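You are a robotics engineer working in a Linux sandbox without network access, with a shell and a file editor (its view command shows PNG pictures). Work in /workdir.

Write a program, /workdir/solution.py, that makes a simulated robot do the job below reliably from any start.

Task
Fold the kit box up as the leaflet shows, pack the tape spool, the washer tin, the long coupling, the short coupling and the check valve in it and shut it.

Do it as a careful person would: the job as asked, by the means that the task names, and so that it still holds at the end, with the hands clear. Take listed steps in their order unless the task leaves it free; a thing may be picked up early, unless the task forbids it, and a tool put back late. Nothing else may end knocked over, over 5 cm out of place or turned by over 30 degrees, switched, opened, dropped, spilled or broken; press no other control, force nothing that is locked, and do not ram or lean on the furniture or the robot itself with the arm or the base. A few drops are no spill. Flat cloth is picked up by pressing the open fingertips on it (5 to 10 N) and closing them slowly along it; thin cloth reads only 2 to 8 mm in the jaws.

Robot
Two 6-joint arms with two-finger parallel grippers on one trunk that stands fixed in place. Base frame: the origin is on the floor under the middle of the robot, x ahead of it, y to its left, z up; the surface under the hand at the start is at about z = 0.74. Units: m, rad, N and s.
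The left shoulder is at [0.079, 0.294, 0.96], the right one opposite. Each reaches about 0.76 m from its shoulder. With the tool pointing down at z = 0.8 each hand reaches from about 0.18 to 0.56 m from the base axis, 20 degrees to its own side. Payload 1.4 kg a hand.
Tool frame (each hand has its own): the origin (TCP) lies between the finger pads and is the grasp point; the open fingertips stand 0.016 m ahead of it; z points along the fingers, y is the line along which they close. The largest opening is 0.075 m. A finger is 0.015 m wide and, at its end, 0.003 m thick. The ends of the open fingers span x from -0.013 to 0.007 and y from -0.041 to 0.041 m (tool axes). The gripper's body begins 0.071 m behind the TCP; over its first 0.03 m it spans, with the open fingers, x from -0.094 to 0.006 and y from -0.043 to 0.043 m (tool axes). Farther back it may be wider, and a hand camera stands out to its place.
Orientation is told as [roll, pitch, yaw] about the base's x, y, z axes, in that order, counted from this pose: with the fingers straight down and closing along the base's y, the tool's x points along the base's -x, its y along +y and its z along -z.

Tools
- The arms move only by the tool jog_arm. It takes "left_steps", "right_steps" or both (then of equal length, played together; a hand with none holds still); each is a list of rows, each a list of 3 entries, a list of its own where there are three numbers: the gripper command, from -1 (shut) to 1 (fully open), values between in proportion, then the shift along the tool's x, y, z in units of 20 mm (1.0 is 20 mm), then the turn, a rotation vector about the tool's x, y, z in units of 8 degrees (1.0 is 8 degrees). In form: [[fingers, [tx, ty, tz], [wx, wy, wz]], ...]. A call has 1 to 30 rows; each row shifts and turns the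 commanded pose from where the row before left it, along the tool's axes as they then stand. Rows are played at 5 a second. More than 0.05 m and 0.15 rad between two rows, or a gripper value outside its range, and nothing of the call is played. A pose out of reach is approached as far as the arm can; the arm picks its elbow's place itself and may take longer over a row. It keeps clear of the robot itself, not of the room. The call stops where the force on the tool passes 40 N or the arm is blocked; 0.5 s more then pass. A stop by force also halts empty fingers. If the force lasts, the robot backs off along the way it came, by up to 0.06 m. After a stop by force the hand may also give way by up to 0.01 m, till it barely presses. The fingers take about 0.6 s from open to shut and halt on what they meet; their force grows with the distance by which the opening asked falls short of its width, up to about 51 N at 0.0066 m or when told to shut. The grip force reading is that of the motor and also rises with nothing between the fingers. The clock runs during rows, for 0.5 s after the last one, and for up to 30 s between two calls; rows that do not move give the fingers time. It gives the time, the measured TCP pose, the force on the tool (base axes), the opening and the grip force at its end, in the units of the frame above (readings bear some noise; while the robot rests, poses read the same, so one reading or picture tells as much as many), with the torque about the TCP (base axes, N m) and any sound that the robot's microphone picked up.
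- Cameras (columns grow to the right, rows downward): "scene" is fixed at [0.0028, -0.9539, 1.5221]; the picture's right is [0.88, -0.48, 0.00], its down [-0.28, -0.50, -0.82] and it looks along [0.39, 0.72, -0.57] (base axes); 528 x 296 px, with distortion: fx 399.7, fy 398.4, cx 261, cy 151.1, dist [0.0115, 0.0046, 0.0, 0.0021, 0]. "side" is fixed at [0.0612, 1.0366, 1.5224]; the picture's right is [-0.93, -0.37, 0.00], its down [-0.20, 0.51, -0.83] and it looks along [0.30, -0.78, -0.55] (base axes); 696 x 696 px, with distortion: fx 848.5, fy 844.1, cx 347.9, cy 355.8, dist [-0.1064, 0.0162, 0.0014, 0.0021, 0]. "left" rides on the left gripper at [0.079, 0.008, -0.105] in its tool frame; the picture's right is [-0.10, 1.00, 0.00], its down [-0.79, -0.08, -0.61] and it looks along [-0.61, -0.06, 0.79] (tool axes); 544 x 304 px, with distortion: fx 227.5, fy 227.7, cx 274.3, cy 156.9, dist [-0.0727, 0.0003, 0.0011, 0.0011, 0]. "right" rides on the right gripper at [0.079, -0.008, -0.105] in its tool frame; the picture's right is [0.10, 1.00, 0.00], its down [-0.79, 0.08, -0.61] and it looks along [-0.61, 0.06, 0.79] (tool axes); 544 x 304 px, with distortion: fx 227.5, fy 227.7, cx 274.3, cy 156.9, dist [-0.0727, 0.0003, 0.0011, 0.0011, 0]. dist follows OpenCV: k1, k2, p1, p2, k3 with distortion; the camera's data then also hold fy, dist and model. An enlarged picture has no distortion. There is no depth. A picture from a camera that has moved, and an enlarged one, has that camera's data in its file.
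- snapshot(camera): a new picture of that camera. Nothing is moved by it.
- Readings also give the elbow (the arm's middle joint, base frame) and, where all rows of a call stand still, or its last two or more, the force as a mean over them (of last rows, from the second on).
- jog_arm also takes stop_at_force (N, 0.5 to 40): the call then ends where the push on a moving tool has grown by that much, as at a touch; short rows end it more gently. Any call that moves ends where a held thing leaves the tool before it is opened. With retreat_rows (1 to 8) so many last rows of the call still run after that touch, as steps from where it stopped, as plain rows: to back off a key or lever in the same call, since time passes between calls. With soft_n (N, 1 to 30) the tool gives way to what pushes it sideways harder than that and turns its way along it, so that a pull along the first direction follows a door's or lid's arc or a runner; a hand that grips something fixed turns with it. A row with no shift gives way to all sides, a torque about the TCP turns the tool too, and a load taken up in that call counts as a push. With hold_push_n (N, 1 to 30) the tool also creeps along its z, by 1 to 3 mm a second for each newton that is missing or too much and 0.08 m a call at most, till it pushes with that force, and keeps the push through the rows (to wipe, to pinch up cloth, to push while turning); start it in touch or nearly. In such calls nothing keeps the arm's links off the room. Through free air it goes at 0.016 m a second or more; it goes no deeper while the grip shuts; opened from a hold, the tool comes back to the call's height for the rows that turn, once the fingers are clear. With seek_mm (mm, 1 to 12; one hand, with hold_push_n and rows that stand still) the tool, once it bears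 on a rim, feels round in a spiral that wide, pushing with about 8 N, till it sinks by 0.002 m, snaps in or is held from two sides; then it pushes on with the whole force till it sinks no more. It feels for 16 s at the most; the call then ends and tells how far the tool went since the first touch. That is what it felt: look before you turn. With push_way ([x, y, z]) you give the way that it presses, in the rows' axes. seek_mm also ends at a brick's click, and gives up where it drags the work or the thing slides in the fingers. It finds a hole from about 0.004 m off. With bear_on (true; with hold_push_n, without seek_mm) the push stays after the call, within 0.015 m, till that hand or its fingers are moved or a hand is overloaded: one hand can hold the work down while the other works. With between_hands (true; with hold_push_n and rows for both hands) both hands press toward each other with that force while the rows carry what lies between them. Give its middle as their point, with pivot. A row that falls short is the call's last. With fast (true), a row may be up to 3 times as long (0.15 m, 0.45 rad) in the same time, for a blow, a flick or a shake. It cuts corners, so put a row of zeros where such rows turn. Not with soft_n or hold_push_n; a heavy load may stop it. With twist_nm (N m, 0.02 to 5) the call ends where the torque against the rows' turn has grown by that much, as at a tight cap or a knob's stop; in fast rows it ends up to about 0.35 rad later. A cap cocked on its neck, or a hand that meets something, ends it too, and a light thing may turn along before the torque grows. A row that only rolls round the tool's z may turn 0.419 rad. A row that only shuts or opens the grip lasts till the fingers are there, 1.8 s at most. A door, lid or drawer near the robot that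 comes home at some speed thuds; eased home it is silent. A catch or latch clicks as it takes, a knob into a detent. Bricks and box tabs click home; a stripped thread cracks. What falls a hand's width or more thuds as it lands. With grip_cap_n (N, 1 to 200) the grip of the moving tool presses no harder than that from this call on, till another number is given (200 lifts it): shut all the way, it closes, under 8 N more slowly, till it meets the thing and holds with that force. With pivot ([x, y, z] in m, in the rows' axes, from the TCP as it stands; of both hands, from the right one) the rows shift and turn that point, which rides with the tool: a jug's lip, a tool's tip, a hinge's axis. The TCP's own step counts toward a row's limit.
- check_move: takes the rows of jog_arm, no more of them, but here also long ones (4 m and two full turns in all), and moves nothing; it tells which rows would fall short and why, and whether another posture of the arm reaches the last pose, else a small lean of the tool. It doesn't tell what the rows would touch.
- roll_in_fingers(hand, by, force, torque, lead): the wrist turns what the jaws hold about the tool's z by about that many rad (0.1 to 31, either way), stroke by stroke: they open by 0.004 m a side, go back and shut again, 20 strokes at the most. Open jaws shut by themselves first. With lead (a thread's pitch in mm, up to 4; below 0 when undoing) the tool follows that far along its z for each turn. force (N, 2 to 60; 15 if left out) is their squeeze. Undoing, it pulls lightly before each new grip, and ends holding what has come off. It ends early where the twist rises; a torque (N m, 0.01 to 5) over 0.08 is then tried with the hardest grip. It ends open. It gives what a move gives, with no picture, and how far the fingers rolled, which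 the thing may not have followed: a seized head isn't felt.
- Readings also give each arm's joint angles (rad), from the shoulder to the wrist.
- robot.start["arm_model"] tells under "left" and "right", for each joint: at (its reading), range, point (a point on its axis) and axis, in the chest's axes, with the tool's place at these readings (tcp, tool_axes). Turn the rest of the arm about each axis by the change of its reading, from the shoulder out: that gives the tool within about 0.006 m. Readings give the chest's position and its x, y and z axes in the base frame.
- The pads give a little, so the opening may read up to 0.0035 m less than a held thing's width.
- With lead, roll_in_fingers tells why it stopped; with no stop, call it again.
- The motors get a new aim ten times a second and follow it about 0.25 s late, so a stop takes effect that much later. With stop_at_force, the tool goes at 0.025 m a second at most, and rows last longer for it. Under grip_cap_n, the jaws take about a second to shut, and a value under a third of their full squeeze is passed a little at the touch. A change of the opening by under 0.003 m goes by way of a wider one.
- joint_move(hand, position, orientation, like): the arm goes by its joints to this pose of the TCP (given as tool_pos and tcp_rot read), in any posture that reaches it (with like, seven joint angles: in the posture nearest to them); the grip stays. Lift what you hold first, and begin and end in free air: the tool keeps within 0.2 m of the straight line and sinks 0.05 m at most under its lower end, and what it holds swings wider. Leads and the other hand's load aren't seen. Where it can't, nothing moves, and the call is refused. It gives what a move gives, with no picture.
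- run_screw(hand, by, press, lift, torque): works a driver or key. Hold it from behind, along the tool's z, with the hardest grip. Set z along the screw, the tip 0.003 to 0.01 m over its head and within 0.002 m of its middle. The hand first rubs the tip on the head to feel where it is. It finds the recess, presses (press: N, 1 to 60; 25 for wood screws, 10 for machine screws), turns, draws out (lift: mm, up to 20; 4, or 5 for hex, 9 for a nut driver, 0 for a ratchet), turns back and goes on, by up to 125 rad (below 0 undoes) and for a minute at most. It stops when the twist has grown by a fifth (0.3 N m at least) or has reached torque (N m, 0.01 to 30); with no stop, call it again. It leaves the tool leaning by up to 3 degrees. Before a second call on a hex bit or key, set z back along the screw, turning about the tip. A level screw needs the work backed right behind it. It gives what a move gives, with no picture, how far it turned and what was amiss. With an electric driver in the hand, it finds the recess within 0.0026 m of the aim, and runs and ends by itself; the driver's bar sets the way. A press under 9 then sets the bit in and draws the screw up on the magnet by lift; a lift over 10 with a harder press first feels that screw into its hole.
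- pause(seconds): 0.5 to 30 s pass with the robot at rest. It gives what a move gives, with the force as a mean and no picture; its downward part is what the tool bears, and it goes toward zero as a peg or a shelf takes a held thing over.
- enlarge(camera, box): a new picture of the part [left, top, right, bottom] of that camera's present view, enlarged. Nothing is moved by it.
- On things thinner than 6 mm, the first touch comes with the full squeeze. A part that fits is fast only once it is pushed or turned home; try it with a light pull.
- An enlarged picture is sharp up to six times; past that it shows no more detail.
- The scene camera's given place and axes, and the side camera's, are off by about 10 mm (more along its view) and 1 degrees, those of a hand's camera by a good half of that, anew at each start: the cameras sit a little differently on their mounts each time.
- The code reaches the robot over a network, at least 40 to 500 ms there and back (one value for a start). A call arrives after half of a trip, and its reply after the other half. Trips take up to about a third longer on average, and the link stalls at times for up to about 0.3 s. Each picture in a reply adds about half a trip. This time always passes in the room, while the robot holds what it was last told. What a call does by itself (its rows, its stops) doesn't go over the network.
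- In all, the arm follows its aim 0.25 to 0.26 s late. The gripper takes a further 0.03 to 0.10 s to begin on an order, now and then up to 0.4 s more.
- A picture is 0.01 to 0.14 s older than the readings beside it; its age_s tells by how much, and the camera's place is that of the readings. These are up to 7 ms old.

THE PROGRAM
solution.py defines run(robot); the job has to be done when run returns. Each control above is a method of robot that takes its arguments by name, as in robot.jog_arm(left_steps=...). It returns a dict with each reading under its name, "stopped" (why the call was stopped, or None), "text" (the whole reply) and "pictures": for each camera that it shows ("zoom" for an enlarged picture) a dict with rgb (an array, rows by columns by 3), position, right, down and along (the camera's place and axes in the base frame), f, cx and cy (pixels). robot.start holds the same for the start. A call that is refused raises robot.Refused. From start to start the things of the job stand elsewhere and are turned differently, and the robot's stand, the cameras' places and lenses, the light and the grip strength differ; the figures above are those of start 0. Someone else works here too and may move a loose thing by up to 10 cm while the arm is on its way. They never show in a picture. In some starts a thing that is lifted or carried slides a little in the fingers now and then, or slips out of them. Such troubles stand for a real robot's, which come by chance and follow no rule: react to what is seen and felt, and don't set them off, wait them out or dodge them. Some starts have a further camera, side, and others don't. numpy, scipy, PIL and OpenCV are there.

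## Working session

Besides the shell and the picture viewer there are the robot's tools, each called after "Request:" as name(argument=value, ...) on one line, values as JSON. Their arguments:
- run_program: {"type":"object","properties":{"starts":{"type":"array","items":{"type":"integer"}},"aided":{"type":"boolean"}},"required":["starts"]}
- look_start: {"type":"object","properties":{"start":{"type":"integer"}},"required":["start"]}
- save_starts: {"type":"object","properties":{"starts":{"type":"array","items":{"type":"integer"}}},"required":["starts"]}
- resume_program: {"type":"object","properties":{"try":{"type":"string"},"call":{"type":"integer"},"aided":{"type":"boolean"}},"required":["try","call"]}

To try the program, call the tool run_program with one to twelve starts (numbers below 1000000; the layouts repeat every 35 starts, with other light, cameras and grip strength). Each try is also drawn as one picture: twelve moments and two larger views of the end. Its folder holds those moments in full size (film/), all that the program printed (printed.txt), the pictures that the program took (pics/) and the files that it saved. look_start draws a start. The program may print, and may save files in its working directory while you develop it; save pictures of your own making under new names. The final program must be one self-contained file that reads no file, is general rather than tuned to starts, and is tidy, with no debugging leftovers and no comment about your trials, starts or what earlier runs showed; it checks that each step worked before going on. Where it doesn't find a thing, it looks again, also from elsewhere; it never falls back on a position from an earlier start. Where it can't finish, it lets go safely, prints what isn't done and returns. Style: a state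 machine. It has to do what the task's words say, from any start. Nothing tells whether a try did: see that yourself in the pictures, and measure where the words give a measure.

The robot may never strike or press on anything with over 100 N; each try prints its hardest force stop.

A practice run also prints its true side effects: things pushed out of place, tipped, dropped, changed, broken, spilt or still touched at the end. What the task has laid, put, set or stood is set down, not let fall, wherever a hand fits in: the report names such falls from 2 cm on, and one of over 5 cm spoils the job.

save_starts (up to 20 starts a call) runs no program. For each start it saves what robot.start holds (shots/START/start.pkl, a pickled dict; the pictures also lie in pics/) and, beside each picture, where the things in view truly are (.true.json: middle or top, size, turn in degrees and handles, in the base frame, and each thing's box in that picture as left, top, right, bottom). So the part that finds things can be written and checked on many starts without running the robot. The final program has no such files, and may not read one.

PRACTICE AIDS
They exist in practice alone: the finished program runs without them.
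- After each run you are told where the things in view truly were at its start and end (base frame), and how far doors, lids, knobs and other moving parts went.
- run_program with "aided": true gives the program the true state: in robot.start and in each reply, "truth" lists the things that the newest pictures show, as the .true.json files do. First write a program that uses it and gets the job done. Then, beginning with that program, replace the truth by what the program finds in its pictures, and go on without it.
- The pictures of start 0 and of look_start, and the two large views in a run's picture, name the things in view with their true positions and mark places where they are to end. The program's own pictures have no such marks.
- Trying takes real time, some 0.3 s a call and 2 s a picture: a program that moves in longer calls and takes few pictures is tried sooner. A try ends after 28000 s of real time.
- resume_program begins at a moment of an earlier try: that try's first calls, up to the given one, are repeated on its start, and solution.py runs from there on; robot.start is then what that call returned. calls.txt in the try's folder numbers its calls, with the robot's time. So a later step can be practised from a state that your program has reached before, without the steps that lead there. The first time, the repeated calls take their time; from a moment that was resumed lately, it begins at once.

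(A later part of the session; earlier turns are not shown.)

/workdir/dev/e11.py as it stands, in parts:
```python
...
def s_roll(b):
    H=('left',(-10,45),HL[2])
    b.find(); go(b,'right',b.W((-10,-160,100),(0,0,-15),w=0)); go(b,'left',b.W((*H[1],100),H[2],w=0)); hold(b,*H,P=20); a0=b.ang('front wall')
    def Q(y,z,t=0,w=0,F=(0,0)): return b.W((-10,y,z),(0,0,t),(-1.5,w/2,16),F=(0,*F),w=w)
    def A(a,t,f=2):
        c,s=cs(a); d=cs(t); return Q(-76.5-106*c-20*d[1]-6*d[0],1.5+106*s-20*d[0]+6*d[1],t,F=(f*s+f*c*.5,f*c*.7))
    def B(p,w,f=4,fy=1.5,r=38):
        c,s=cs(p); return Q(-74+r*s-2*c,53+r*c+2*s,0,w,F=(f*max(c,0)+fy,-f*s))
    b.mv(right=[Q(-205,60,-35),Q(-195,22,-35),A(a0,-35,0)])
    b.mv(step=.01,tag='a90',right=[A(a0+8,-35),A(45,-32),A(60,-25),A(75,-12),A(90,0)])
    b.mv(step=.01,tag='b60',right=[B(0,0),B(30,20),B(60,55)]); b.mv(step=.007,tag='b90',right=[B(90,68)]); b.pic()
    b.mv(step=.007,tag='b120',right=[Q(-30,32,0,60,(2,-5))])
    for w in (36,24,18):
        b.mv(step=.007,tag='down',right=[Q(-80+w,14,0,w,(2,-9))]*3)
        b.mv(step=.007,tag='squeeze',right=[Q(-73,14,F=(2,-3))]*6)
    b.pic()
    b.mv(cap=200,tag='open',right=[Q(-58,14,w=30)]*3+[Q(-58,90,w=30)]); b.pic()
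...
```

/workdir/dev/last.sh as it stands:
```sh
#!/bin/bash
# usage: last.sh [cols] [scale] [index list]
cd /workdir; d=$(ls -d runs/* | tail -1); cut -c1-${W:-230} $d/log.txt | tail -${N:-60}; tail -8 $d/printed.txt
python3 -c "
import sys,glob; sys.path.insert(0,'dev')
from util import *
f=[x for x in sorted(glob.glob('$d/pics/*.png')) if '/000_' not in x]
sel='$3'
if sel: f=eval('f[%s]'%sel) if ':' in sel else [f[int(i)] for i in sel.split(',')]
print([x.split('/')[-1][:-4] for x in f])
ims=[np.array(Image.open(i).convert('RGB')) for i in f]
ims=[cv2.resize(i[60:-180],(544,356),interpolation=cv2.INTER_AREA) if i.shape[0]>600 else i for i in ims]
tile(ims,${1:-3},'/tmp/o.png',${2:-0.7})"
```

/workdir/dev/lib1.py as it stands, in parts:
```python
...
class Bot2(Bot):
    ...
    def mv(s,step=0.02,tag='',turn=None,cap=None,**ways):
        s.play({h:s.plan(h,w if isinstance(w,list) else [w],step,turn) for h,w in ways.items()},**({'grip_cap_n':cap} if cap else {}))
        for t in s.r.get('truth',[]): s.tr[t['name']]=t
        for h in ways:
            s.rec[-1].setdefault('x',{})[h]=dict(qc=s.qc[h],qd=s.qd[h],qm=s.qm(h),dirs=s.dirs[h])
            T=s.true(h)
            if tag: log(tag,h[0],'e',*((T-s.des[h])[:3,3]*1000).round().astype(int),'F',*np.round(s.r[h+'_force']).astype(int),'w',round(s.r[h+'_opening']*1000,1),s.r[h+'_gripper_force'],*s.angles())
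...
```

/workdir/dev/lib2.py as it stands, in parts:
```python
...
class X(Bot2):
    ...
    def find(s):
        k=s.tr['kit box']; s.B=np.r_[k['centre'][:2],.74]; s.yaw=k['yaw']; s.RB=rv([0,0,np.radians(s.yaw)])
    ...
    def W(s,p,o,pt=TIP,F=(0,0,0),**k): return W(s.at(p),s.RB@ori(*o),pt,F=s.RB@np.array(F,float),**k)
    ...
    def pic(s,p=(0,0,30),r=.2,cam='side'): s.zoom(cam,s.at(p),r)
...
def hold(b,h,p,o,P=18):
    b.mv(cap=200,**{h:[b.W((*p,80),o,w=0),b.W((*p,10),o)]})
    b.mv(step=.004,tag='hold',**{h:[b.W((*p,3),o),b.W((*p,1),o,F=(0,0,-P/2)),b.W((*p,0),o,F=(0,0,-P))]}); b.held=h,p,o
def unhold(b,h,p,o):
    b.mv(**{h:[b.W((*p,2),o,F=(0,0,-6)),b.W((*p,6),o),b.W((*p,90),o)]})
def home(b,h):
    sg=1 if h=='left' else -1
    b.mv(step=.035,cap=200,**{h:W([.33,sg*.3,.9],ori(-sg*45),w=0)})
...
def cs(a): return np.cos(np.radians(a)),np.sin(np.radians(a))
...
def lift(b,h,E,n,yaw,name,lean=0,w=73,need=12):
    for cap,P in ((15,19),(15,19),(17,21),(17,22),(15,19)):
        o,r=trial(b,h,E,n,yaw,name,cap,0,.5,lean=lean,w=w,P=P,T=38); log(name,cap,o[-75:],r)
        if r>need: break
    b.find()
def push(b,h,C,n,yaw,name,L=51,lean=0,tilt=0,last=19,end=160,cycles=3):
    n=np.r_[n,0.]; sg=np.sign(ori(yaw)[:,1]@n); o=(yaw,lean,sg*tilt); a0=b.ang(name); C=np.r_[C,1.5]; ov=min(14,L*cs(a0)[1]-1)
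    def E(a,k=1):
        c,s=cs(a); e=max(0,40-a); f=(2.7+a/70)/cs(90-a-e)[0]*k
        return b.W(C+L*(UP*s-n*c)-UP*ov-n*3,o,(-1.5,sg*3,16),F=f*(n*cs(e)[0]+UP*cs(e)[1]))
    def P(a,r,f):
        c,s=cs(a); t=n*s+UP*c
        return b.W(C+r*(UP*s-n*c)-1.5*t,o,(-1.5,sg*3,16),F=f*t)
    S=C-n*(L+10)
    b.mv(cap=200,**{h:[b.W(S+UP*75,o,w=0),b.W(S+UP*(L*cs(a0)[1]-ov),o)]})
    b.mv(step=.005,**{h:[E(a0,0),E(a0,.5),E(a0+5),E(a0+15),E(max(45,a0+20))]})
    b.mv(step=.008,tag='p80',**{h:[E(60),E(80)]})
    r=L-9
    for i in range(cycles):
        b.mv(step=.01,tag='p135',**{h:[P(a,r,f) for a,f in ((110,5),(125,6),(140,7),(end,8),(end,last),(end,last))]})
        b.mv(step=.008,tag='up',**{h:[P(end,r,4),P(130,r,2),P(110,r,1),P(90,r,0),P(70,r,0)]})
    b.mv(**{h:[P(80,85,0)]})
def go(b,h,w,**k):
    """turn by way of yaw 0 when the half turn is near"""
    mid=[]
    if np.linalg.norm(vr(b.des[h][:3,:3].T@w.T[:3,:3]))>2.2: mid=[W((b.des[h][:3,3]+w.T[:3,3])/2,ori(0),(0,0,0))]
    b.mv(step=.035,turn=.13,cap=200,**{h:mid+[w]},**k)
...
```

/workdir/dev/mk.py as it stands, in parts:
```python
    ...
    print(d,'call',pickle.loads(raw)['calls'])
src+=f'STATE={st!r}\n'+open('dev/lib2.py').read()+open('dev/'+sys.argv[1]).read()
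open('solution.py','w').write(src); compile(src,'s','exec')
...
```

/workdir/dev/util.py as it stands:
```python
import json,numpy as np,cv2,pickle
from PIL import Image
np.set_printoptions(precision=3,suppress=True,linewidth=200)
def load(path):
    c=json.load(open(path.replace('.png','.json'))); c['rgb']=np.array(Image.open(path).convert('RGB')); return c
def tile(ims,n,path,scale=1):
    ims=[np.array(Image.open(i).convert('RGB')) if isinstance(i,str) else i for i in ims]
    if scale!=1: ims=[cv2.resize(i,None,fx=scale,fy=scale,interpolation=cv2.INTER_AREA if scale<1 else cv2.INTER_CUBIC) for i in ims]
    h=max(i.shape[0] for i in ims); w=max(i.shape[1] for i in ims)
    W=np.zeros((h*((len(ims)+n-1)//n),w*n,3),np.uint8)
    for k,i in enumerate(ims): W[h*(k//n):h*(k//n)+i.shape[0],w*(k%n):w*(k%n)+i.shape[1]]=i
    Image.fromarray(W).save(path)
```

View /tmp/o.png

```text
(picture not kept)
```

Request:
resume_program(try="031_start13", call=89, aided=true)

```text
start 13: the program ran to its end; ended at 304 s after 19 calls; force stops 0; side effects: kit box is still touched; kit box inner is still touched; picture: runs/038_start13/film.png
truly, at the start (base frame, m): kit box middle [0.398, -0.116, 0.741], turned 0.0 degrees; tape spool middle [0.275, 0.282, 0.748], turned 92.0 degrees; kit box inside top [0.398, -0.114, 0.743], turned 0.0 degrees; washer tin middle [0.341, 0.249, 0.75], turned -176.0 degrees; long coupling middle [0.299, -0.309, 0.761], turned 121.0 degrees; short coupling middle [0.243, -0.447, 0.754], turned 141.0 degrees; check valve middle [0.304, -0.366, 0.752], turned -172.0 degrees; kit box left front ear middle [0.28, -0.217, 0.741], turned to 0.0 degrees (shut 90.0, open 0.0); kit box inner wall middle [0.397, -0.275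, 0.741], turned to 0.0 degrees (shut 90.0, open 0.0); kit box wall top middle [0.397, -0.247, 0.741], turned to 0.0 degrees (shut 90.0, open 0.0); kit box front wall middle [0.397, -0.218, 0.741], turned to 0.0 degrees (shut 90.0, open 0.0); kit box left side middle [0.281, -0.115, 0.741], turned to -0.0 degrees (shut 90.0, open 0.0); kit box right front ear middle [0.515, -0.219, 0.741], turned to -0.0 degrees (shut 90.0, open 0.0); kit box lid flap middle [0.4, 0.176, 0.741], turned to 0.0 degrees (shut 90.0, open 0.0); kit box right side middle [0.515, -0.116, 0.742], turned to -0.0 degrees (shut 90.0, open 0.0); kit box left back ear middle [0.282, -0.013, 0.741], turned to 0.0 degrees (shut 90.0, open 0.0)
truly, at the end (base frame, m): kit box middle [0.391, -0.039, 0.763], turned -1.0 degrees; tape spool middle [0.275, 0.282, 0.748], turned 92.0 degrees; kit box inside top [0.391, -0.037, 0.764], turned -1.0 degrees; washer tin middle [0.346, 0.296, 0.75], turned -173.0 degrees; long coupling middle [0.296, -0.312, 0.761], turned 125.0 degrees; short coupling middle [0.243, -0.447, 0.754], turned 141.0 degrees; check valve middle [0.304, -0.366, 0.752], turned -172.0 degrees; kit box front wall middle [0.39, -0.12, 0.809], turned to 57.4 degrees (shut 90.0, open 0.0); kit box wall top middle [0.39, -0.127, 0.837], turned to 7.9 degrees (shut 90.0, open 0.0); kit box inner wall middle [0.39, -0.13, 0.866], turned to 1.9 degrees (shut 90.0, open 0.0); kit box back wall middle [0.392, 0.06, 0.741], turned to 16.6 degrees (shut 90.0, open 0.0); kit box left front ear middle [0.316, -0.105, 0.818], turned to 78.3 degrees (shut 90.0, open 0.0); kit box left back ear middle [0.317, 0.047, 0.773], turned to 78.0 degrees (shut 90.0, open 0.0); kit box right front ear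 middle [0.464, -0.106, 0.818], turned to 78.2 degrees (shut 90.0, open 0.0); kit box right back ear middle [0.466, 0.046, 0.773], turned to 77.7 degrees (shut 90.0, open 0.0); kit box left side middle [0.29, -0.031, 0.786], turned to 68.6 degrees (shut 90.0, open 0.0)
truly, parts that move: kit box left front ear turns from 90 (shut) to 0 (open) degrees: 0 at the start, 0 to 88.6 on the way, 78.3 at the end; kit box inner wall turns from 90 (shut) to 0 (open) degrees: 0 at the start, 0 to 5.7 on the way, 1.9 at the end; kit box wall top turns from 90 (shut) to 0 (open) degrees: 0 at the start, 0 to 14.4 on the way, 7.9 at the end; kit box front wall turns from 90 (shut) to 0 (open) degrees: 0 at the start, 0 to 87.4 on the way, 57.4 at the end; kit box left side turns from 90 (shut) to 0 (open) degrees: -0 at the start, -0 to 73.1 on the way, 68.6 at the end; kit box right front ear turns from 90 (shut) to 0 (open) degrees: -0 at the start, -0 to 88.7 on the way, 78.2 at the end; kit box lid flap turns from 90 (shut) to 0 (open) degrees: 0 at the start, 0 to 0 on the way, 0 at the end; kit box right side turns from 90 (shut) to 0 (open) degrees: -0 at the start, -0 to 74.1 on the way, 74.1 at the end
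```

```bash
cd /workdir; W=150 bash dev/last.sh 3 0.7 | grep -v "^clamp\|^hold"
```

```text
== roll
a90 r e 4 5 1 F -6 -6 0 w 0.0 45.5 lfe=88.6 iw=5.0 wt=5.7 fw=87.4 ls=70.4 rfe=88.7 
b60 r e 4 8 -3 F -1 -1 4 w 54.7 0.9 lfe=85.1 iw=2.2 wt=9.3 fw=78.9 ls=69.6 rfe=85.2 
b90 r e -2 0 -5 F 0 -1 3 w 67.8 0.5 lfe=81.2 fw=69.7 rfe=81.4 
b120 r e -2 -2 -7 F -5 -5 2 w 59.8 0.9 lfe=82.6 fw=73.4 rfe=82.8 
down r e -2 -9 7 F -3 -2 16 w 36.2 2.1 lfe=83.7 wt=11.9 fw=75.9 rfe=83.9 
squeeze r e 0 -9 7 F 3 2 6 w 33.6 59.1 lfe=80.4 iw=5.0 wt=13.1 fw=68.7 rfe=80.7 
down r e -2 -12 5 F -6 -7 13 w 33.6 59.1 wt=13.9 
squeeze r e 0 -10 7 F 2 1 5 w 33.6 58.9  
down r e -2 -11 5 F -6 -6 13 w 33.6 59.2 fw=67.0 
squeeze r e -1 -10 6 F 2 0 5 w 33.6 59.3  
open r e 2 -3 -21 F -1 1 -11 w 33.6 30.3 lfe=78.3 iw=2.0 wt=7.9 fw=57.5 rfe=78.2 bw=16.5 [0.391, -0.039, 0.763, -1.0, 16]
== end
['135_zoom', '145_zoom', '147_zoom']
```

```bash
cd /workdir; python3 - <<'EOF'
s=open('dev/e11.py').read()
s=s.replace("def B(p,w,f=4,fy=1.5,r=38)","def B(p,w,f=4.5,fy=1,r=30)").replace("Q(-74+r*s-2*c","Q(-76.5+r*s-2*c").replace("B(90,68)","B(90,60)")
s=s.replace("right=[Q(-30,32,0,60,(2,-5))])","right=[Q(-47,38,0,60,(1.5,-8))]*2+[Q(-47,36,0,38,(1.5,-8))]*2)").replace("for w in (36,24,18)","for w in (28,22,18)")
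open('dev/e11.py','w').write(s)
EOF
python3 dev/mk.py e11.py 35 roll
```

```text
runs/035_start13 call 96
dry rows 138 == roll | == end
```

Request:
resume_program(try="035_start13", call=96, aided=true)

```text
start 13: the program ran to its end; ended at 363 s after 19 calls; force stops 0; side effects: kit box is still touched; picture: runs/039_start13/film.png
truly, at the start (base frame, m): kit box middle [0.398, -0.116, 0.741], turned 0.0 degrees; tape spool middle [0.275, 0.282, 0.748], turned 92.0 degrees; kit box inside top [0.398, -0.114, 0.743], turned 0.0 degrees; washer tin middle [0.341, 0.249, 0.75], turned -176.0 degrees; long coupling middle [0.299, -0.309, 0.761], turned 121.0 degrees; short coupling middle [0.243, -0.447, 0.754], turned 141.0 degrees; check valve middle [0.304, -0.366, 0.752], turned -172.0 degrees; kit box left front ear middle [0.28, -0.217, 0.741], turned to 0.0 degrees (shut 90.0, open 0.0); kit box inner wall middle [0.397, -0.275, 0.741], turned to 0.0 degrees (shut 90.0, open 0.0); kit box wall top middle [0.397, -0.247, 0.741], turned to 0.0 degrees (shut 90.0, open 0.0); kit box front wall middle [0.397, -0.218, 0.741], turned to 0.0 degrees (shut 90.0, open 0.0); kit box left side middle [0.281, -0.115, 0.741], turned to -0.0 degrees (shut 90.0, open 0.0); kit box right front ear middle [0.515, -0.219, 0.741], turned to -0.0 degrees (shut 90.0, open 0.0); kit box lid flap middle [0.4, 0.176, 0.741], turned to 0.0 degrees (shut 90.0, open 0.0); kit box right side middle [0.515, -0.116, 0.742], turned to -0.0 degrees (shut 90.0, open 0.0); kit box left back ear middle [0.282, -0.013, 0.741], turned to 0.0 degrees (shut 90.0, open 0.0)
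truly, at the end (base frame, m): kit box middle [0.387, -0.039, 0.741], turned -2.0 degrees; tape spool middle [0.275, 0.282, 0.748], turned 92.0 degrees; kit box inside top [0.387, -0.037, 0.743], turned -2.0 degrees; washer tin middle [0.345, 0.299, 0.75], turned -171.0 degrees; long coupling middle [0.296, -0.312, 0.761], turned 125.0 degrees; short coupling middle [0.243, -0.447, 0.754], turned 141.0 degrees; check valve middle [0.304, -0.366, 0.752], turned -172.0 degrees; kit box back wall middle [0.392, 0.064, 0.742], turned to 0.4 degrees (shut 90.0, open 0.0); kit box inner wall middle [0.384, -0.121, 0.794], turned to 62.2 degrees (shut 90.0, open 0.0); kit box left back ear middle [0.325, 0.041, 0.769], turned to 83.1 degrees (shut 90.0, open 0.0); kit box wall top middle [0.383, -0.146, 0.785], turned to 52.2 degrees (shut 90.0, open 0.0); kit box right back ear middle [0.454, 0.036, 0.767], turned to 81.5 degrees (shut 90.0, open 0.0); kit box front wall middle [0.383, -0.131, 0.762], turned to 51.5 degrees (shut 90.0, open 0.0); kit box left side middle [0.294, -0.035, 0.767], turned to 85.5 degrees (shut 90.0, open 0.0); kit box left front ear middle [0.32, -0.112, 0.769], turned to 83.8 degrees (shut 90.0, open 0.0); kit box right front ear middle [0.446, -0.116, 0.767], turned to 87.6 degrees (shut 90.0, open 0.0)
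truly, parts that move: kit box left front ear turns from 90 (shut) to 0 (open) degrees: 0 at the start, 0 to 97.2 on the way, 83.8 at the end; kit box inner wall turns from 90 (shut) to 0 (open) degrees: 0 at the start, 0 to 111.9 on the way, 62.2 at the end; kit box wall top turns from 90 (shut) to 0 (open) degrees: 0 at the start, 0 to 97.9 on the way, 52.2 at the end; kit box front wall turns from 90 (shut) to 0 (open) degrees: 0 at the start, 0 to 91.3 on the way, 51.5 at the end; kit box left side turns from 90 (shut) to 0 (open) degrees: -0 at the start, -0 to 90.4 on the way, 85.5 at the end; kit box right front ear turns from 90 (shut) to 0 (open) degrees: -0 at the start, -0 to 100.4 on the way, 87.6 at the end; kit box lid flap turns from 90 (shut) to 0 (open) degrees: 0 at the start, 0 to 0 on the way, -0 at the end; kit box right side turns from 90 (shut) to 0 (open) degrees: -0 at the start, -0 to 85 on the way, 85 at the end
```

```bash
cd /workdir; W=150 bash dev/last.sh 3 0.7 | grep -v "^clamp\|^hold"
```

```text
== roll
a90 r e 3 6 1 F -6 -5 1 w 0.0 45.5 lfe=89.1 iw=5.1 wt=5.9 fw=87.6 ls=81.6 rfe=89.2 
b60 r e 4 9 2 F 0 -1 7 w 54.7 0.1 lfe=97.2 iw=14.2 wt=44.9 fw=91.3 rfe=100.4 
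b90 r e 3 8 0 F 0 1 6 w 59.8 0.7 wt=69.5 fw=89.8 ls=85.3 rfe=96.7 
b120 r e 3 6 -2 F -5 -4 6 w 37.8 0.4 lfe=91.9 iw=18.2 wt=97.8 ls=90.4 rfe=91.8 
down r e 2 3 -8 F 1 0 6 w 28.2 2.4 lfe=90.2 iw=57.9 rfe=90.0 
squeeze r e 3 1 -6 F 5 3 -2 w 8.3 59.0 iw=110.8 wt=69.4 ls=88.3 
down r e -2 2 -13 F -5 -3 3 w 21.8 0.8 iw=90.2 wt=75.8 fw=88.7 
squeeze r e 1 -1 -12 F 5 3 -5 w 8.6 36.5 iw=110.9 wt=69.2 fw=90.3 
down r e -1 2 -12 F -1 -2 2 w 17.9 1.6 iw=99.8 wt=70.3 fw=89.1 
squeeze r e 1 0 -11 F 6 3 -3 w 8.3 58.4 iw=111.9 wt=68.2 fw=90.1 
open r e 2 -2 2 F 0 1 -3 w 30.4 0.1 lfe=83.8 iw=62.2 wt=52.2 fw=51.6 ls=85.5 rfe=87.6 [0.387, -0.039, 0.741, -2.0, 0]
== end
['144_zoom', '153_zoom', '155_zoom']
```

```bash
cd /workdir
python3 - <<'EOF'
s=open('dev/e11.py').read()
s=s.replace("b.W((-10,y,z),(0,0,t),(-1.5,w/2,16)","b.W((-30,y,z),(0,22,t),(3,w/2,16)").replace("for w in (28,22,18)","for w in (28,)")
s=s.replace("b.mv(step=.007,tag='squeeze',right=[Q(-73,14,F=(2,-3))]*6)\n    b.pic()","""b.mv(step=.007,cap=14,tag='squeeze',right=[Q(-73,14,F=(2,-2))]*8)
    unhold(b,*H); T=lambda z,f=0:b.W((42,-72,z),(-55,20,5),(3,0,16),F=(0,0,-f))
    b.mv(left=[T(80),T(60)])
    for f in (8,16,24): b.mv(step=.005,tag=f'press{f}',left=[T(53,f)]*3)
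    b.pic(); b.mv(left=[T(54,8),T(56),T(90),b.W((0,100,100),(-40,10))])""")
open('dev/e11.py','w').write(s)
EOF
python3 dev/mk.py e11.py 35 roll
```

```text
runs/035_start13 call 96
dry rows 171 == roll | GAP 0.7 mid-1 root1 | GAP 0.1 root-1 root-1 | GAP 0.1 root-1 root-1 | GAP 0.1 root-1 root-1 | == end
```

Request:
resume_program(try="035_start13", call=96, aided=true)

```text
start 13: the program ran to its end; ended at 356 s after 15 calls; force stops 0; side effects: kit box front is still touched; kit box inner is still touched; picture: runs/040_start13/film.png
truly, at the start (base frame, m): kit box middle [0.398, -0.116, 0.741], turned 0.0 degrees; tape spool middle [0.275, 0.282, 0.748], turned 92.0 degrees; kit box inside top [0.398, -0.114, 0.743], turned 0.0 degrees; washer tin middle [0.341, 0.249, 0.75], turned -176.0 degrees; long coupling middle [0.299, -0.309, 0.761], turned 121.0 degrees; short coupling middle [0.243, -0.447, 0.754], turned 141.0 degrees; check valve middle [0.304, -0.366, 0.752], turned -172.0 degrees; kit box left front ear middle [0.28, -0.217, 0.741], turned to 0.0 degrees (shut 90.0, open 0.0); kit box inner wall middle [0.397, -0.275, 0.741], turned to 0.0 degrees (shut 90.0, open 0.0); kit box wall top middle [0.397, -0.247, 0.741], turned to 0.0 degrees (shut 90.0, open 0.0); kit box front wall middle [0.397, -0.218, 0.741], turned to 0.0 degrees (shut 90.0, open 0.0); kit box left side middle [0.281, -0.115, 0.741], turned to -0.0 degrees (shut 90.0, open 0.0); kit box right front ear middle [0.515, -0.219, 0.741], turned to -0.0 degrees (shut 90.0, open 0.0); kit box lid flap middle [0.4, 0.176, 0.741], turned to 0.0 degrees (shut 90.0, open 0.0); kit box right side middle [0.515, -0.116, 0.742], turned to -0.0 degrees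 (shut 90.0, open 0.0); kit box left back ear middle [0.282, -0.013, 0.741], turned to 0.0 degrees (shut 90.0, open 0.0)
truly, at the end (base frame, m): kit box middle [0.382, -0.039, 0.742], turned -3.0 degrees; tape spool middle [0.275, 0.282, 0.748], turned 92.0 degrees; kit box inside top [0.382, -0.037, 0.743], turned -3.0 degrees; washer tin middle [0.345, 0.299, 0.75], turned -171.0 degrees; long coupling middle [0.296, -0.312, 0.761], turned 125.0 degrees; short coupling middle [0.243, -0.447, 0.754], turned 141.0 degrees; check valve middle [0.304, -0.366, 0.752], turned -172.0 degrees; kit box inner wall middle [0.379, -0.101, 0.769], turned to 65.6 degrees (shut 90.0, open 0.0); kit box left front ear middle [0.316, -0.109, 0.768], turned to 89.6 degrees (shut 90.0, open 0.0); kit box front wall middle [0.378, -0.116, 0.768], turned to 88.8 degrees (shut 90.0, open 0.0); kit box wall top middle [0.378, -0.113, 0.793], turned to 94.7 degrees (shut 90.0, open 0.0); kit box right front ear middle [0.44, -0.115, 0.768], turned to 89.6 degrees (shut 90.0, open 0.0); kit box left side middle [0.291, -0.034, 0.768], turned to 90.3 degrees (shut 90.0, open 0.0); kit box right side middle [0.473, -0.043, 0.768], turned to 90.4 degrees (shut 90.0, open 0.0); kit box right back ear middle [0.449, 0.035, 0.767], turned to 81.5 degrees (shut 90.0, open 0.0); kit box left back ear middle [0.323, 0.041, 0.767], turned to 83.1 degrees (shut 90.0, open 0.0)
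truly, parts that move: kit box left front ear turns from 90 (shut) to 0 (open) degrees: 0 at the start, 0 to 100 on the way, 89.6 at the end; kit box inner wall turns from 90 (shut) to 0 (open) degrees: 0 at the start, 0 to 65.6 on the way, 65.6 at the end; kit box wall top turns from 90 (shut) to 0 (open) degrees: 0 at the start, 0 to 97.6 on the way, 94.7 at the end; kit box front wall turns from 90 (shut) to 0 (open) degrees: 0 at the start, 0 to 91.7 on the way, 88.8 at the end; kit box left side turns from 90 (shut) to 0 (open) degrees: -0 at the start, -0 to 90.3 on the way, 90.3 at the end; kit box right front ear turns from 90 (shut) to 0 (open) degrees: -0 at the start, -0 to 104.5 on the way, 89.6 at the end; kit box lid flap turns from 90 (shut) to 0 (open) degrees: 0 at the start, 0 to 0 on the way, -0 at the end; kit box right side turns from 90 (shut) to 0 (open) degrees: -0 at the start, -0 to 90.4 on the way, 90.4 at the end
```

```bash
cd /workdir; W=150 bash dev/last.sh 3 0.7 | grep -v "^clamp\|^hold"
```

```text
== roll
a90 r e 5 7 2 F -4 -5 0 w 0.0 44.9 lfe=89.4 iw=4.9 wt=5.6 fw=88.7 ls=81.6 rs=83.9 
b60 r e 4 12 2 F 0 -1 6 w 54.7 0.0 lfe=100.0 iw=14.1 wt=48.3 fw=91.7 rfe=104.5 
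b90 r e 3 12 3 F 1 1 7 w 59.8 0.7 lfe=99.1 iw=18.9 wt=64.4 fw=90.2 ls=84.3 rfe=97.2 
b120 r e 2 6 -1 F -3 -4 6 w 37.8 0.1 lfe=89.6 iw=22.5 wt=97.6 fw=87.8 ls=90.1 rfe=89.6 
   TEXT ['stopped in row 7 (right hand): the held thing left the tool; the commanded pose is now the measured one']
down r e 0 0 0 F 0 0 0 w 28.2 2.3 iw=58.9 fw=88.8 
squeeze r e -1 6 -2 F 5 4 -3 w 23.7 14.3 iw=63.8 wt=96.0 [0.385, -0.04, 0.742, -3.0, 1]
   TEXT ['left hand out of reach, approached as far as the arm can: row 8 (row 8: the arm would meet the other arm; short by 0.015 m and 0.087 rad)']
['144_zoom', '151_zoom']
```

View /tmp/o.png

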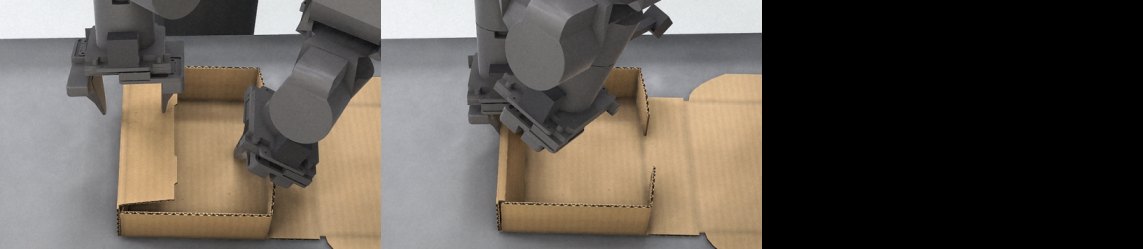

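```bash
cd /workdir; python3 - <<'EOF'
s=open('dev/e11.py').read()
s=s.replace("b.mv(step=.007,cap=14,tag='squeeze',right=[Q(-73,14,F=(2,-2))]*8)","b.mv(step=.007,tag='squeeze',right=[Q(-73,14,F=(2,-2))]*6); b.mv(cap=12,tag='ease',right=[Q(-73,14,F=(2,-2))]*3)")
s=s.replace("b.W((42,-72,z),(-55,20,5),(3,0,16)","b.W((45,-72,z),(-15,5,27),(0,0,16)")
open('dev/e11.py','w').write(s)
EOF
python3 dev/mk.py e11.py 35 roll
```

```text
runs/035_start13 call 96
dry rows 173 == roll | GAP 6.3 root-1 root1 | GAP 6.1 root-1 root1 | GAP 6.1 root-1 root1 | GAP 6.1 root-1 root1 | == end
```

```bash
cd /workdir; sed -i "s/b.W((45,-72,z),(-15,5,27)/b.W((52,-72,z),(-5,5,29)/" dev/e11.py; python3 dev/mk.py e11.py 35 roll
```

```text
runs/035_start13 call 96
dry rows 173 == roll | GAP 11.3 root-1 root1 | GAP 10.7 root-1 root1 | GAP 10.7 root-1 root1 | GAP 10.7 root-1 root1 | == end
```

Request:
resume_program(try="035_start13", call=96, aided=true)

```text
start 13: the program ran to its end; ended at 368 s after 21 calls; force stops 0; side effects: kit box front is still touched; kit box inner is still touched; picture: runs/041_start13/film.png
truly, at the start (base frame, m): kit box middle [0.398, -0.116, 0.741], turned 0.0 degrees; tape spool middle [0.275, 0.282, 0.748], turned 92.0 degrees; kit box inside top [0.398, -0.114, 0.743], turned 0.0 degrees; washer tin middle [0.341, 0.249, 0.75], turned -176.0 degrees; long coupling middle [0.299, -0.309, 0.761], turned 121.0 degrees; short coupling middle [0.243, -0.447, 0.754], turned 141.0 degrees; check valve middle [0.304, -0.366, 0.752], turned -172.0 degrees; kit box left front ear middle [0.28, -0.217, 0.741], turned to 0.0 degrees (shut 90.0, open 0.0); kit box inner wall middle [0.397, -0.275, 0.741], turned to 0.0 degrees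 (shut 90.0, open 0.0); kit box wall top middle [0.397, -0.247, 0.741], turned to 0.0 degrees (shut 90.0, open 0.0); kit box front wall middle [0.397, -0.218, 0.741], turned to 0.0 degrees (shut 90.0, open 0.0); kit box left side middle [0.281, -0.115, 0.741], turned to -0.0 degrees (shut 90.0, open 0.0); kit box right front ear middle [0.515, -0.219, 0.741], turned to -0.0 degrees (shut 90.0, open 0.0); kit box lid flap middle [0.4, 0.176, 0.741], turned to 0.0 degrees (shut 90.0, open 0.0); kit box right side middle [0.515, -0.116, 0.742], turned to -0.0 degrees (shut 90.0, open 0.0); kit box left back ear middle [0.282, -0.013, 0.741], turned to 0.0 degrees (shut 90.0, open 0.0)
truly, at the end (base frame, m): kit box middle [0.384, -0.033, 0.744], turned -2.0 degrees; tape spool middle [0.275, 0.282, 0.748], turned 92.0 degrees; kit box inside top [0.384, -0.032, 0.745], turned -2.0 degrees; washer tin middle [0.344, 0.302, 0.75], turned -172.0 degrees; long coupling middle [0.296, -0.312, 0.761], turned 125.0 degrees; short coupling middle [0.243, -0.447, 0.754], turned 141.0 degrees; check valve middle [0.304, -0.366, 0.752], turned -172.0 degrees; kit box inner wall middle [0.381, -0.104, 0.77], turned to 107.5 degrees (shut 90.0, open 0.0); kit box front wall middle [0.381, -0.11, 0.767], turned to 89.9 degrees (shut 90.0, open 0.0); kit box left front ear middle [0.318, -0.105, 0.768], turned to 89.6 degrees (shut 90.0, open 0.0); kit box wall top middle [0.381, -0.108, 0.794], turned to 72.7 degrees (shut 90.0, open 0.0); kit box right front ear middle [0.443, -0.11, 0.767], turned to 89.6 degrees (shut 90.0, open 0.0); kit box left side middle [0.292, -0.03, 0.769], turned to 88.5 degrees (shut 90.0, open 0.0); kit box right side middle [0.475, -0.038, 0.769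], turned to 90.3 degrees (shut 90.0, open 0.0); kit box left back ear middle [0.323, 0.045, 0.772], turned to 83.0 degrees (shut 90.0, open 0.0); kit box right back ear middle [0.45, 0.041, 0.771], turned to 81.4 degrees (shut 90.0, open 0.0)
truly, parts that move: kit box left front ear turns from 90 (shut) to 0 (open) degrees: 0 at the start, 0 to 99.9 on the way, 89.6 at the end; kit box inner wall turns from 90 (shut) to 0 (open) degrees: 0 at the start, 0 to 108.5 on the way, 107.5 at the end; kit box wall top turns from 90 (shut) to 0 (open) degrees: 0 at the start, 0 to 97.7 on the way, 72.7 at the end; kit box front wall turns from 90 (shut) to 0 (open) degrees: 0 at the start, 0 to 91.7 on the way, 89.9 at the end; kit box left side turns from 90 (shut) to 0 (open) degrees: -0 at the start, -0 to 90.2 on the way, 88.5 at the end; kit box right front ear turns from 90 (shut) to 0 (open) degrees: -0 at the start, -0 to 104.4 on the way, 89.6 at the end; kit box lid flap turns from 90 (shut) to 0 (open) degrees: 0 at the start, 0 to 0 on the way, -0 at the end; kit box right side turns from 90 (shut) to 0 (open) degrees: -0 at the start, -0 to 90.3 on the way, 90.3 at the end
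```

```bash
cd /workdir; W=150 bash dev/last.sh 3 0.7 | tail -n +7
```

```text
   TEXT ['stopped in row 7 (right hand): the held thing left the tool; the commanded pose is now the measured one']
down r e 0 0 0 F 0 0 0 w 28.2 2.8 lfe=90.0 iw=57.3 rfe=89.9 
squeeze r e 0 2 1 F 5 4 -2 w 8.6 58.4 iw=108.5 wt=71.7 ls=88.4 [0.387, -0.038, 0.742, -3.0, 0]
ease r e 0 3 0 F 4 4 -2 w 9.0 14.9  [0.386, -0.038, 0.742, -3.0, 0]
press8 l e -3 -3 -4 F 2 0 10 w 0.0 44.9 iw=107.7 wt=72.4 rs=90.3 bw=-1.2 [0.384, -0.034, 0.743, -3.0, 1]
press16 l e -1 0 -5 F 1 -1 18 w 0.0 45.0  [0.384, -0.034, 0.743, -2.0, 1]
press24 l e -2 1 -6 F -4 1 20 w 0.0 44.9  [0.384, -0.034, 0.743, -2.0, 2]
   TEXT ['left hand out of reach, approached as far as the arm can: row 7 (row 7: the arm would meet the other arm; short by 0.016 m and 0.0 rad)']
['144_zoom', '155_zoom', '158_zoom']
```

View /tmp/o.png

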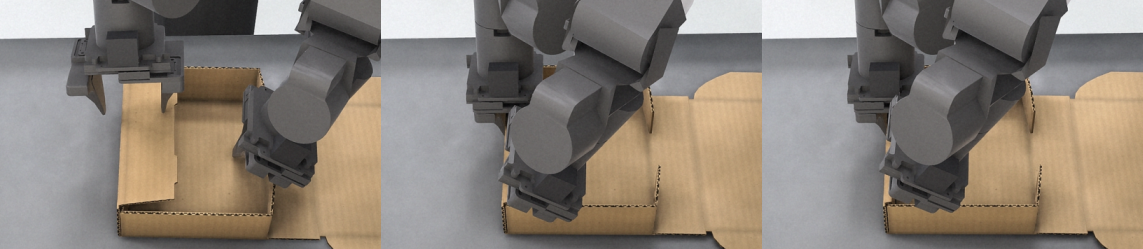

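```bash
cd /workdir; python3 - <<'EOF'
s=open('dev/e11.py').read()
a=s.index("; b.mv(cap=12,tag='ease'")
s=s[:a]+'''
def s_seat(b):
    def Q(y,z,t=0,w=0,F=(0,0),**k): return b.W((-30,y,z),(0,22,t),(3,0,16),F=(0,*F),w=w,**k)
    b.mv(step=.007,tag='up',right=[Q(-71,14,0,16,(2,0))]*2+[Q(-71,31,0,16,(2,3))]*2); b.mv(cap=30,tag='clamp',right=[Q(-73,31,F=(2,0))]*5)
    for t in (8,16,24):
        b.mv(turn=.05,tag=f't{t}',right=[Q(-73-10*cs(t)[1],31,t,F=(0,-8),M=(-.5,0,0))])
    b.pic(); b.mv(cap=200,tag='open',right=[Q(-70,31,10,w=20),Q(-66,31,w=35),Q(-66,90,w=35)]); b.pic()
def s_end(b): pass
'''
open('dev/e11.py','w').write(s)
EOF
python3 dev/mk.py e11.py 35 roll
```

```text
runs/035_start13 call 96
dry rows 145 == roll | == seat | == end
```

Request:
resume_program(try="035_start13", call=96, aided=true)

```text
start 13: the program ran to its end; ended at 365 s after 20 calls; force stops 0; side effects: kit box is still touched; kit box right back ear is still touched; picture: runs/042_start13/film.png
truly, at the start (base frame, m): kit box middle [0.398, -0.116, 0.741], turned 0.0 degrees; tape spool middle [0.275, 0.282, 0.748], turned 92.0 degrees; kit box inside top [0.398, -0.114, 0.743], turned 0.0 degrees; washer tin middle [0.341, 0.249, 0.75], turned -176.0 degrees; long coupling middle [0.299, -0.309, 0.761], turned 121.0 degrees; short coupling middle [0.243, -0.447, 0.754], turned 141.0 degrees; check valve middle [0.304, -0.366, 0.752], turned -172.0 degrees; kit box left front ear middle [0.28, -0.217, 0.741], turned to 0.0 degrees (shut 90.0, open 0.0); kit box inner wall middle [0.397, -0.275, 0.741], turned to 0.0 degrees (shut 90.0, open 0.0); kit box wall top middle [0.397, -0.247, 0.741], turned to 0.0 degrees (shut 90.0, open 0.0); kit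 box front wall middle [0.397, -0.218, 0.741], turned to 0.0 degrees (shut 90.0, open 0.0); kit box left side middle [0.281, -0.115, 0.741], turned to -0.0 degrees (shut 90.0, open 0.0); kit box right front ear middle [0.515, -0.219, 0.741], turned to -0.0 degrees (shut 90.0, open 0.0); kit box lid flap middle [0.4, 0.176, 0.741], turned to 0.0 degrees (shut 90.0, open 0.0); kit box right side middle [0.515, -0.116, 0.742], turned to -0.0 degrees (shut 90.0, open 0.0); kit box left back ear middle [0.282, -0.013, 0.741], turned to 0.0 degrees (shut 90.0, open 0.0)
truly, at the end (base frame, m): kit box middle [0.378, -0.047, 0.742], turned -2.0 degrees; tape spool middle [0.275, 0.282, 0.748], turned 92.0 degrees; kit box inside top [0.378, -0.046, 0.743], turned -2.0 degrees; washer tin middle [0.345, 0.3, 0.75], turned -171.0 degrees; long coupling middle [0.296, -0.312, 0.761], turned 125.0 degrees; short coupling middle [0.243, -0.447, 0.754], turned 141.0 degrees; check valve middle [0.304, -0.366, 0.752], turned -172.0 degrees; kit box back wall middle [0.382, 0.055, 0.742], turned to -0.0 degrees (shut 90.0, open 0.0); kit box left back ear middle [0.317, 0.032, 0.768], turned to 82.9 degrees (shut 90.0, open 0.0); kit box wall top middle [0.375, -0.121, 0.793], turned to 80.2 degrees (shut 90.0, open 0.0); kit box right back ear middle [0.444, 0.028, 0.767], turned to 81.3 degrees (shut 90.0, open 0.0); kit box inner wall middle [0.375, -0.117, 0.769], turned to 98.9 degrees (shut 90.0, open 0.0); kit box front wall middle [0.375, -0.124, 0.767], turned to 89.5 degrees (shut 90.0, open 0.0); kit box left front ear middle [0.312, -0.118, 0.768], turned to 89.6 degrees (shut 90.0, open 0.0); kit box left side middle [0.286, -0.044, 0.767], turned to 88.9 degrees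 (shut 90.0, open 0.0); kit box right side middle [0.469, -0.051, 0.767], turned to 90.2 degrees (shut 90.0, open 0.0)
truly, parts that move: kit box left front ear turns from 90 (shut) to 0 (open) degrees: 0 at the start, 0 to 99.9 on the way, 89.6 at the end; kit box inner wall turns from 90 (shut) to 0 (open) degrees: 0 at the start, 0 to 110 on the way, 98.9 at the end; kit box wall top turns from 90 (shut) to 0 (open) degrees: 0 at the start, 0 to 97.6 on the way, 80.2 at the end; kit box front wall turns from 90 (shut) to 0 (open) degrees: 0 at the start, 0 to 91.7 on the way, 89.5 at the end; kit box left side turns from 90 (shut) to 0 (open) degrees: -0 at the start, -0 to 90.2 on the way, 88.9 at the end; kit box right front ear turns from 90 (shut) to 0 (open) degrees: -0 at the start, -0 to 104.2 on the way, 90 at the end; kit box lid flap turns from 90 (shut) to 0 (open) degrees: 0 at the start, 0 to 0 on the way, -0 at the end; kit box right side turns from 90 (shut) to 0 (open) degrees: -0 at the start, -0 to 90.2 on the way, 90.2 at the end
```

```bash
cd /workdir; W=150 bash dev/last.sh 3 0.7 | tail -n +7
```

```text
   TEXT ['stopped in row 6 (right hand): the held thing left the tool; the commanded pose is now the measured one']
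down r e 0 0 0 F 0 -1 -2 w 28.2 2.1 lfe=89.6 iw=58.1 rfe=89.6 
squeeze r e 0 2 0 F 5 4 -3 w 8.3 59.4 iw=110.0 wt=70.1 fw=90.0 ls=88.4 [0.386, -0.038, 0.742, -3.0, 0]
== seat
up r e 3 4 9 F 0 -2 -5 w 16.6 0.7 iw=109.0 bw=1.8 [0.386, -0.038, 0.744, -3.0, 2]
clamp r e 2 3 7 F 3 3 0 w 9.0 26.7  [0.386, -0.038, 0.744, -3.0, 1]
t8 r e -1 2 1 F -2 -4 6 w 9.6 30.5 wt=70.5 bw=0.0 [0.386, -0.037, 0.742, -3.0, 0]
   TEXT ['heard: click, click']
t16 r e 0 3 1 F -1 -5 6 w 12.2 31.6 iw=100.2 wt=80.2 [0.387, -0.036, 0.741, -2.0, 0]
t24 r e 1 5 2 F -1 -7 7 w 15.0 30.4  [0.387, -0.036, 0.742, -2.0, 1]
open r e 2 1 6 F 0 0 -4 w 35.2 0.0 iw=98.9 fw=89.5 rs=90.2 [0.378, -0.047, 0.742, -2.0, 0]
== end
['144_zoom', '154_zoom', '156_zoom']
```

View /tmp/o.png

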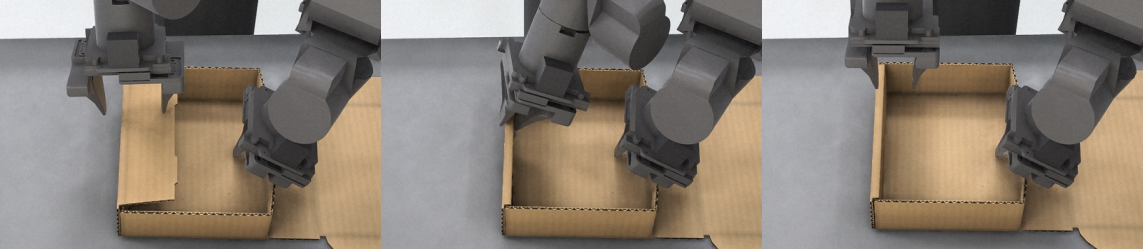

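```bash
cd /workdir
python3 - <<'EOF'
s=open('dev/lib2.py').read()
a=s.index("    r=L-9\n"); e=s.index("def go(")
s=s[:a]+'''    r=L-12
    for i in range(cycles):
        if i: b.mv(**{h:[P(60,80,0),P(60,r,0)]})
        b.mv(step=.01,tag='press',**{h:[P(a,r,f) for a,f in ((90,2 if i else 4),(110,4),(125,6),(140,7),(end,8),(end,last),(end,last))]})
        b.mv(step=.008,tag='up',**{h:[P(end,r,4),P(130,r-3,2),P(110,r-5,1),P(90,r-5,0),P(70,r-5,0),P(80,85,0)]})
'''+s[e:]
open('dev/lib2.py','w').write(s)
EOF
cat > dev/e12.py <<'EOF'
OL=(-10,10,26); OR=(10,10,-26)
def s_end(b):
    b.find(); unhold(b,'left',(-10,45),OL); home(b,'left')
    T=lambda z,f=0:b.W((0,-70,z),(80,5),F=(0,0,-f),w=0)
    b.mv(right=[T(90),T(60)]); b.mv(step=.005,tag='top',right=[T(54,10),T(53,20),T(53,20)]); b.mv(tag='off',right=[T(54,5),T(56),T(90)])
def s_lift(b):
    h='left'
    for E,n,yaw,name,lean in (((-130,214),(1,0),-90,'left lid wing',0),((130,214),(-1,0),-90,'right lid wing',12),((15,313.3),(0,-1),0,'lid flap',0)): lift(b,h,E,n,yaw,name,lean,65)
def s_wings(b):
    b.find(); H=('right',(0,145),OR); go(b,'left',b.W((0,290,90),(-30,5),w=0)); go(b,'right',b.W((*H[1],100),OR,w=0)); hold(b,*H,P=21)
    push(b,'left',(-86.9,222),(1,0),-90,'left lid wing',43,lean=12,last=10,end=170,cycles=1)
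    b.mv(left=b.W((0,250,100),(-90,12)))
    push(b,'left',(86.9,222),(-1,0),-90,'right lid wing',43,lean=12,last=10,end=170,cycles=1)
    push(b,'left',(0,270.5),(0,-1),0,'lid flap',43,lean=10,last=12,end=175,cycles=1); unhold(b,*H); b.pic((0,150,30))
def s_end2(b): pass
EOF
python3 dev/mk.py e12.py 42 end
```

```text
runs/042_start13 call 116
dry rows 439 == end | == lift | == wings | GAP 1.1 root-1 rail | == end2
```

```bash
cd /workdir; sed -i "s/43,lean=12,last/43,lean=22,last/g" dev/e12.py; python3 dev/mk.py e12.py 42 end
```

```text
runs/042_start13 call 116
dry rows 439 == end | == lift | == wings | == end2
```

Request:
resume_program(try="042_start13", call=116, aided=true)

```text
start 13: the program ran to its end; ended at 637 s after 100 calls; force stops 0; side effects: none; picture: runs/043_start13/film.png
truly, at the start (base frame, m): kit box middle [0.398, -0.116, 0.741], turned 0.0 degrees; tape spool middle [0.275, 0.282, 0.748], turned 92.0 degrees; kit box inside top [0.398, -0.114, 0.743], turned 0.0 degrees; washer tin middle [0.341, 0.249, 0.75], turned -176.0 degrees; long coupling middle [0.299, -0.309, 0.761], turned 121.0 degrees; short coupling middle [0.243, -0.447, 0.754], turned 141.0 degrees; check valve middle [0.304, -0.366, 0.752], turned -172.0 degrees; kit box left front ear middle [0.28, -0.217, 0.741], turned to 0.0 degrees (shut 90.0, open 0.0); kit box inner wall middle [0.397, -0.275, 0.741], turned to 0.0 degrees (shut 90.0, open 0.0); kit box wall top middle [0.397, -0.247, 0.741], turned to 0.0 degrees (shut 90.0, open 0.0); kit box front wall middle [0.397, -0.218, 0.741], turned to 0.0 degrees (shut 90.0, open 0.0); kit box left side middle [0.281, -0.115, 0.741], turned to -0.0 degrees (shut 90.0, open 0.0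); kit box right front ear middle [0.515, -0.219, 0.741], turned to -0.0 degrees (shut 90.0, open 0.0); kit box lid flap middle [0.4, 0.176, 0.741], turned to 0.0 degrees (shut 90.0, open 0.0); kit box right side middle [0.515, -0.116, 0.742], turned to -0.0 degrees (shut 90.0, open 0.0); kit box left back ear middle [0.282, -0.013, 0.741], turned to 0.0 degrees (shut 90.0, open 0.0)
truly, at the end (base frame, m): kit box middle [0.401, -0.029, 0.742], turned 0.0 degrees; tape spool middle [0.275, 0.282, 0.748], turned 92.0 degrees; kit box inside top [0.401, -0.028, 0.743], turned 0.0 degrees; washer tin middle [0.344, 0.306, 0.75], turned -170.0 degrees; long coupling middle [0.296, -0.312, 0.761], turned 125.0 degrees; short coupling middle [0.243, -0.447, 0.754], turned 141.0 degrees; check valve middle [0.304, -0.366, 0.752], turned -172.0 degrees; kit box lid flap middle [0.399, 0.24, 0.763], turned to 94.3 degrees (shut 90.0, open 0.0); kit box back wall middle [0.4, 0.073, 0.742], turned to -0.1 degrees (shut 90.0, open 0.0); kit box left back ear middle [0.337, 0.047, 0.768], turned to 82.4 degrees (shut 90.0, open 0.0); kit box right back ear middle [0.464, 0.049, 0.767], turned to 80.9 degrees (shut 90.0, open 0.0); kit box lid middle [0.4, 0.17, 0.741], turned to 0.1 degrees (shut 90.0, open 0.0); kit box left lid wing middle [0.314, 0.173, 0.761], turned to 93.9 degrees (shut 90.0, open 0.0); kit box right lid wing middle [0.485, 0.174, 0.761], turned to 95.4 degrees (shut 90.0, open 0.0); kit box left side middle [0.309, -0.03, 0.767], turned to 88.9 degrees (shut 90.0, open 0.0); kit box right side middle [0.492, -0.029, 0.767], turned to 90.2 degrees (shut 90.0, open 0.0)
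truly, parts that move: kit box left front ear turns from 90 (shut) to 0 (open) degrees: 0 at the start, 0 to 99.9 on the way, 89.6 at the end; kit box inner wall turns from 90 (shut) to 0 (open) degrees: 0 at the start, 0 to 110 on the way, 94.6 at the end; kit box wall top turns from 90 (shut) to 0 (open) degrees: 0 at the start, 0 to 97.6 on the way, 84.5 at the end; kit box front wall turns from 90 (shut) to 0 (open) degrees: 0 at the start, 0 to 91.7 on the way, 89.5 at the end; kit box left side turns from 90 (shut) to 0 (open) degrees: -0 at the start, -0 to 90.2 on the way, 88.9 at the end; kit box right front ear turns from 90 (shut) to 0 (open) degrees: -0 at the start, -0 to 104.2 on the way, 89.6 at the end; kit box lid flap turns from 90 (shut) to 0 (open) degrees: 0 at the start, 0 to 172 on the way, 94.3 at the end; kit box right side turns from 90 (shut) to 0 (open) degrees: -0 at the start, -0 to 90.2 on the way, 90.2 at the end
solution.py:189: RuntimeWarning: invalid value encountered in scalar divide
  out.append(f"t{np.degrees(np.arcsin((a-c)[2]/ww)):.1f} a{b.ang(name)} w{ww:.1f} S{b.r[h+'_gripper_force']:.0f}")
```

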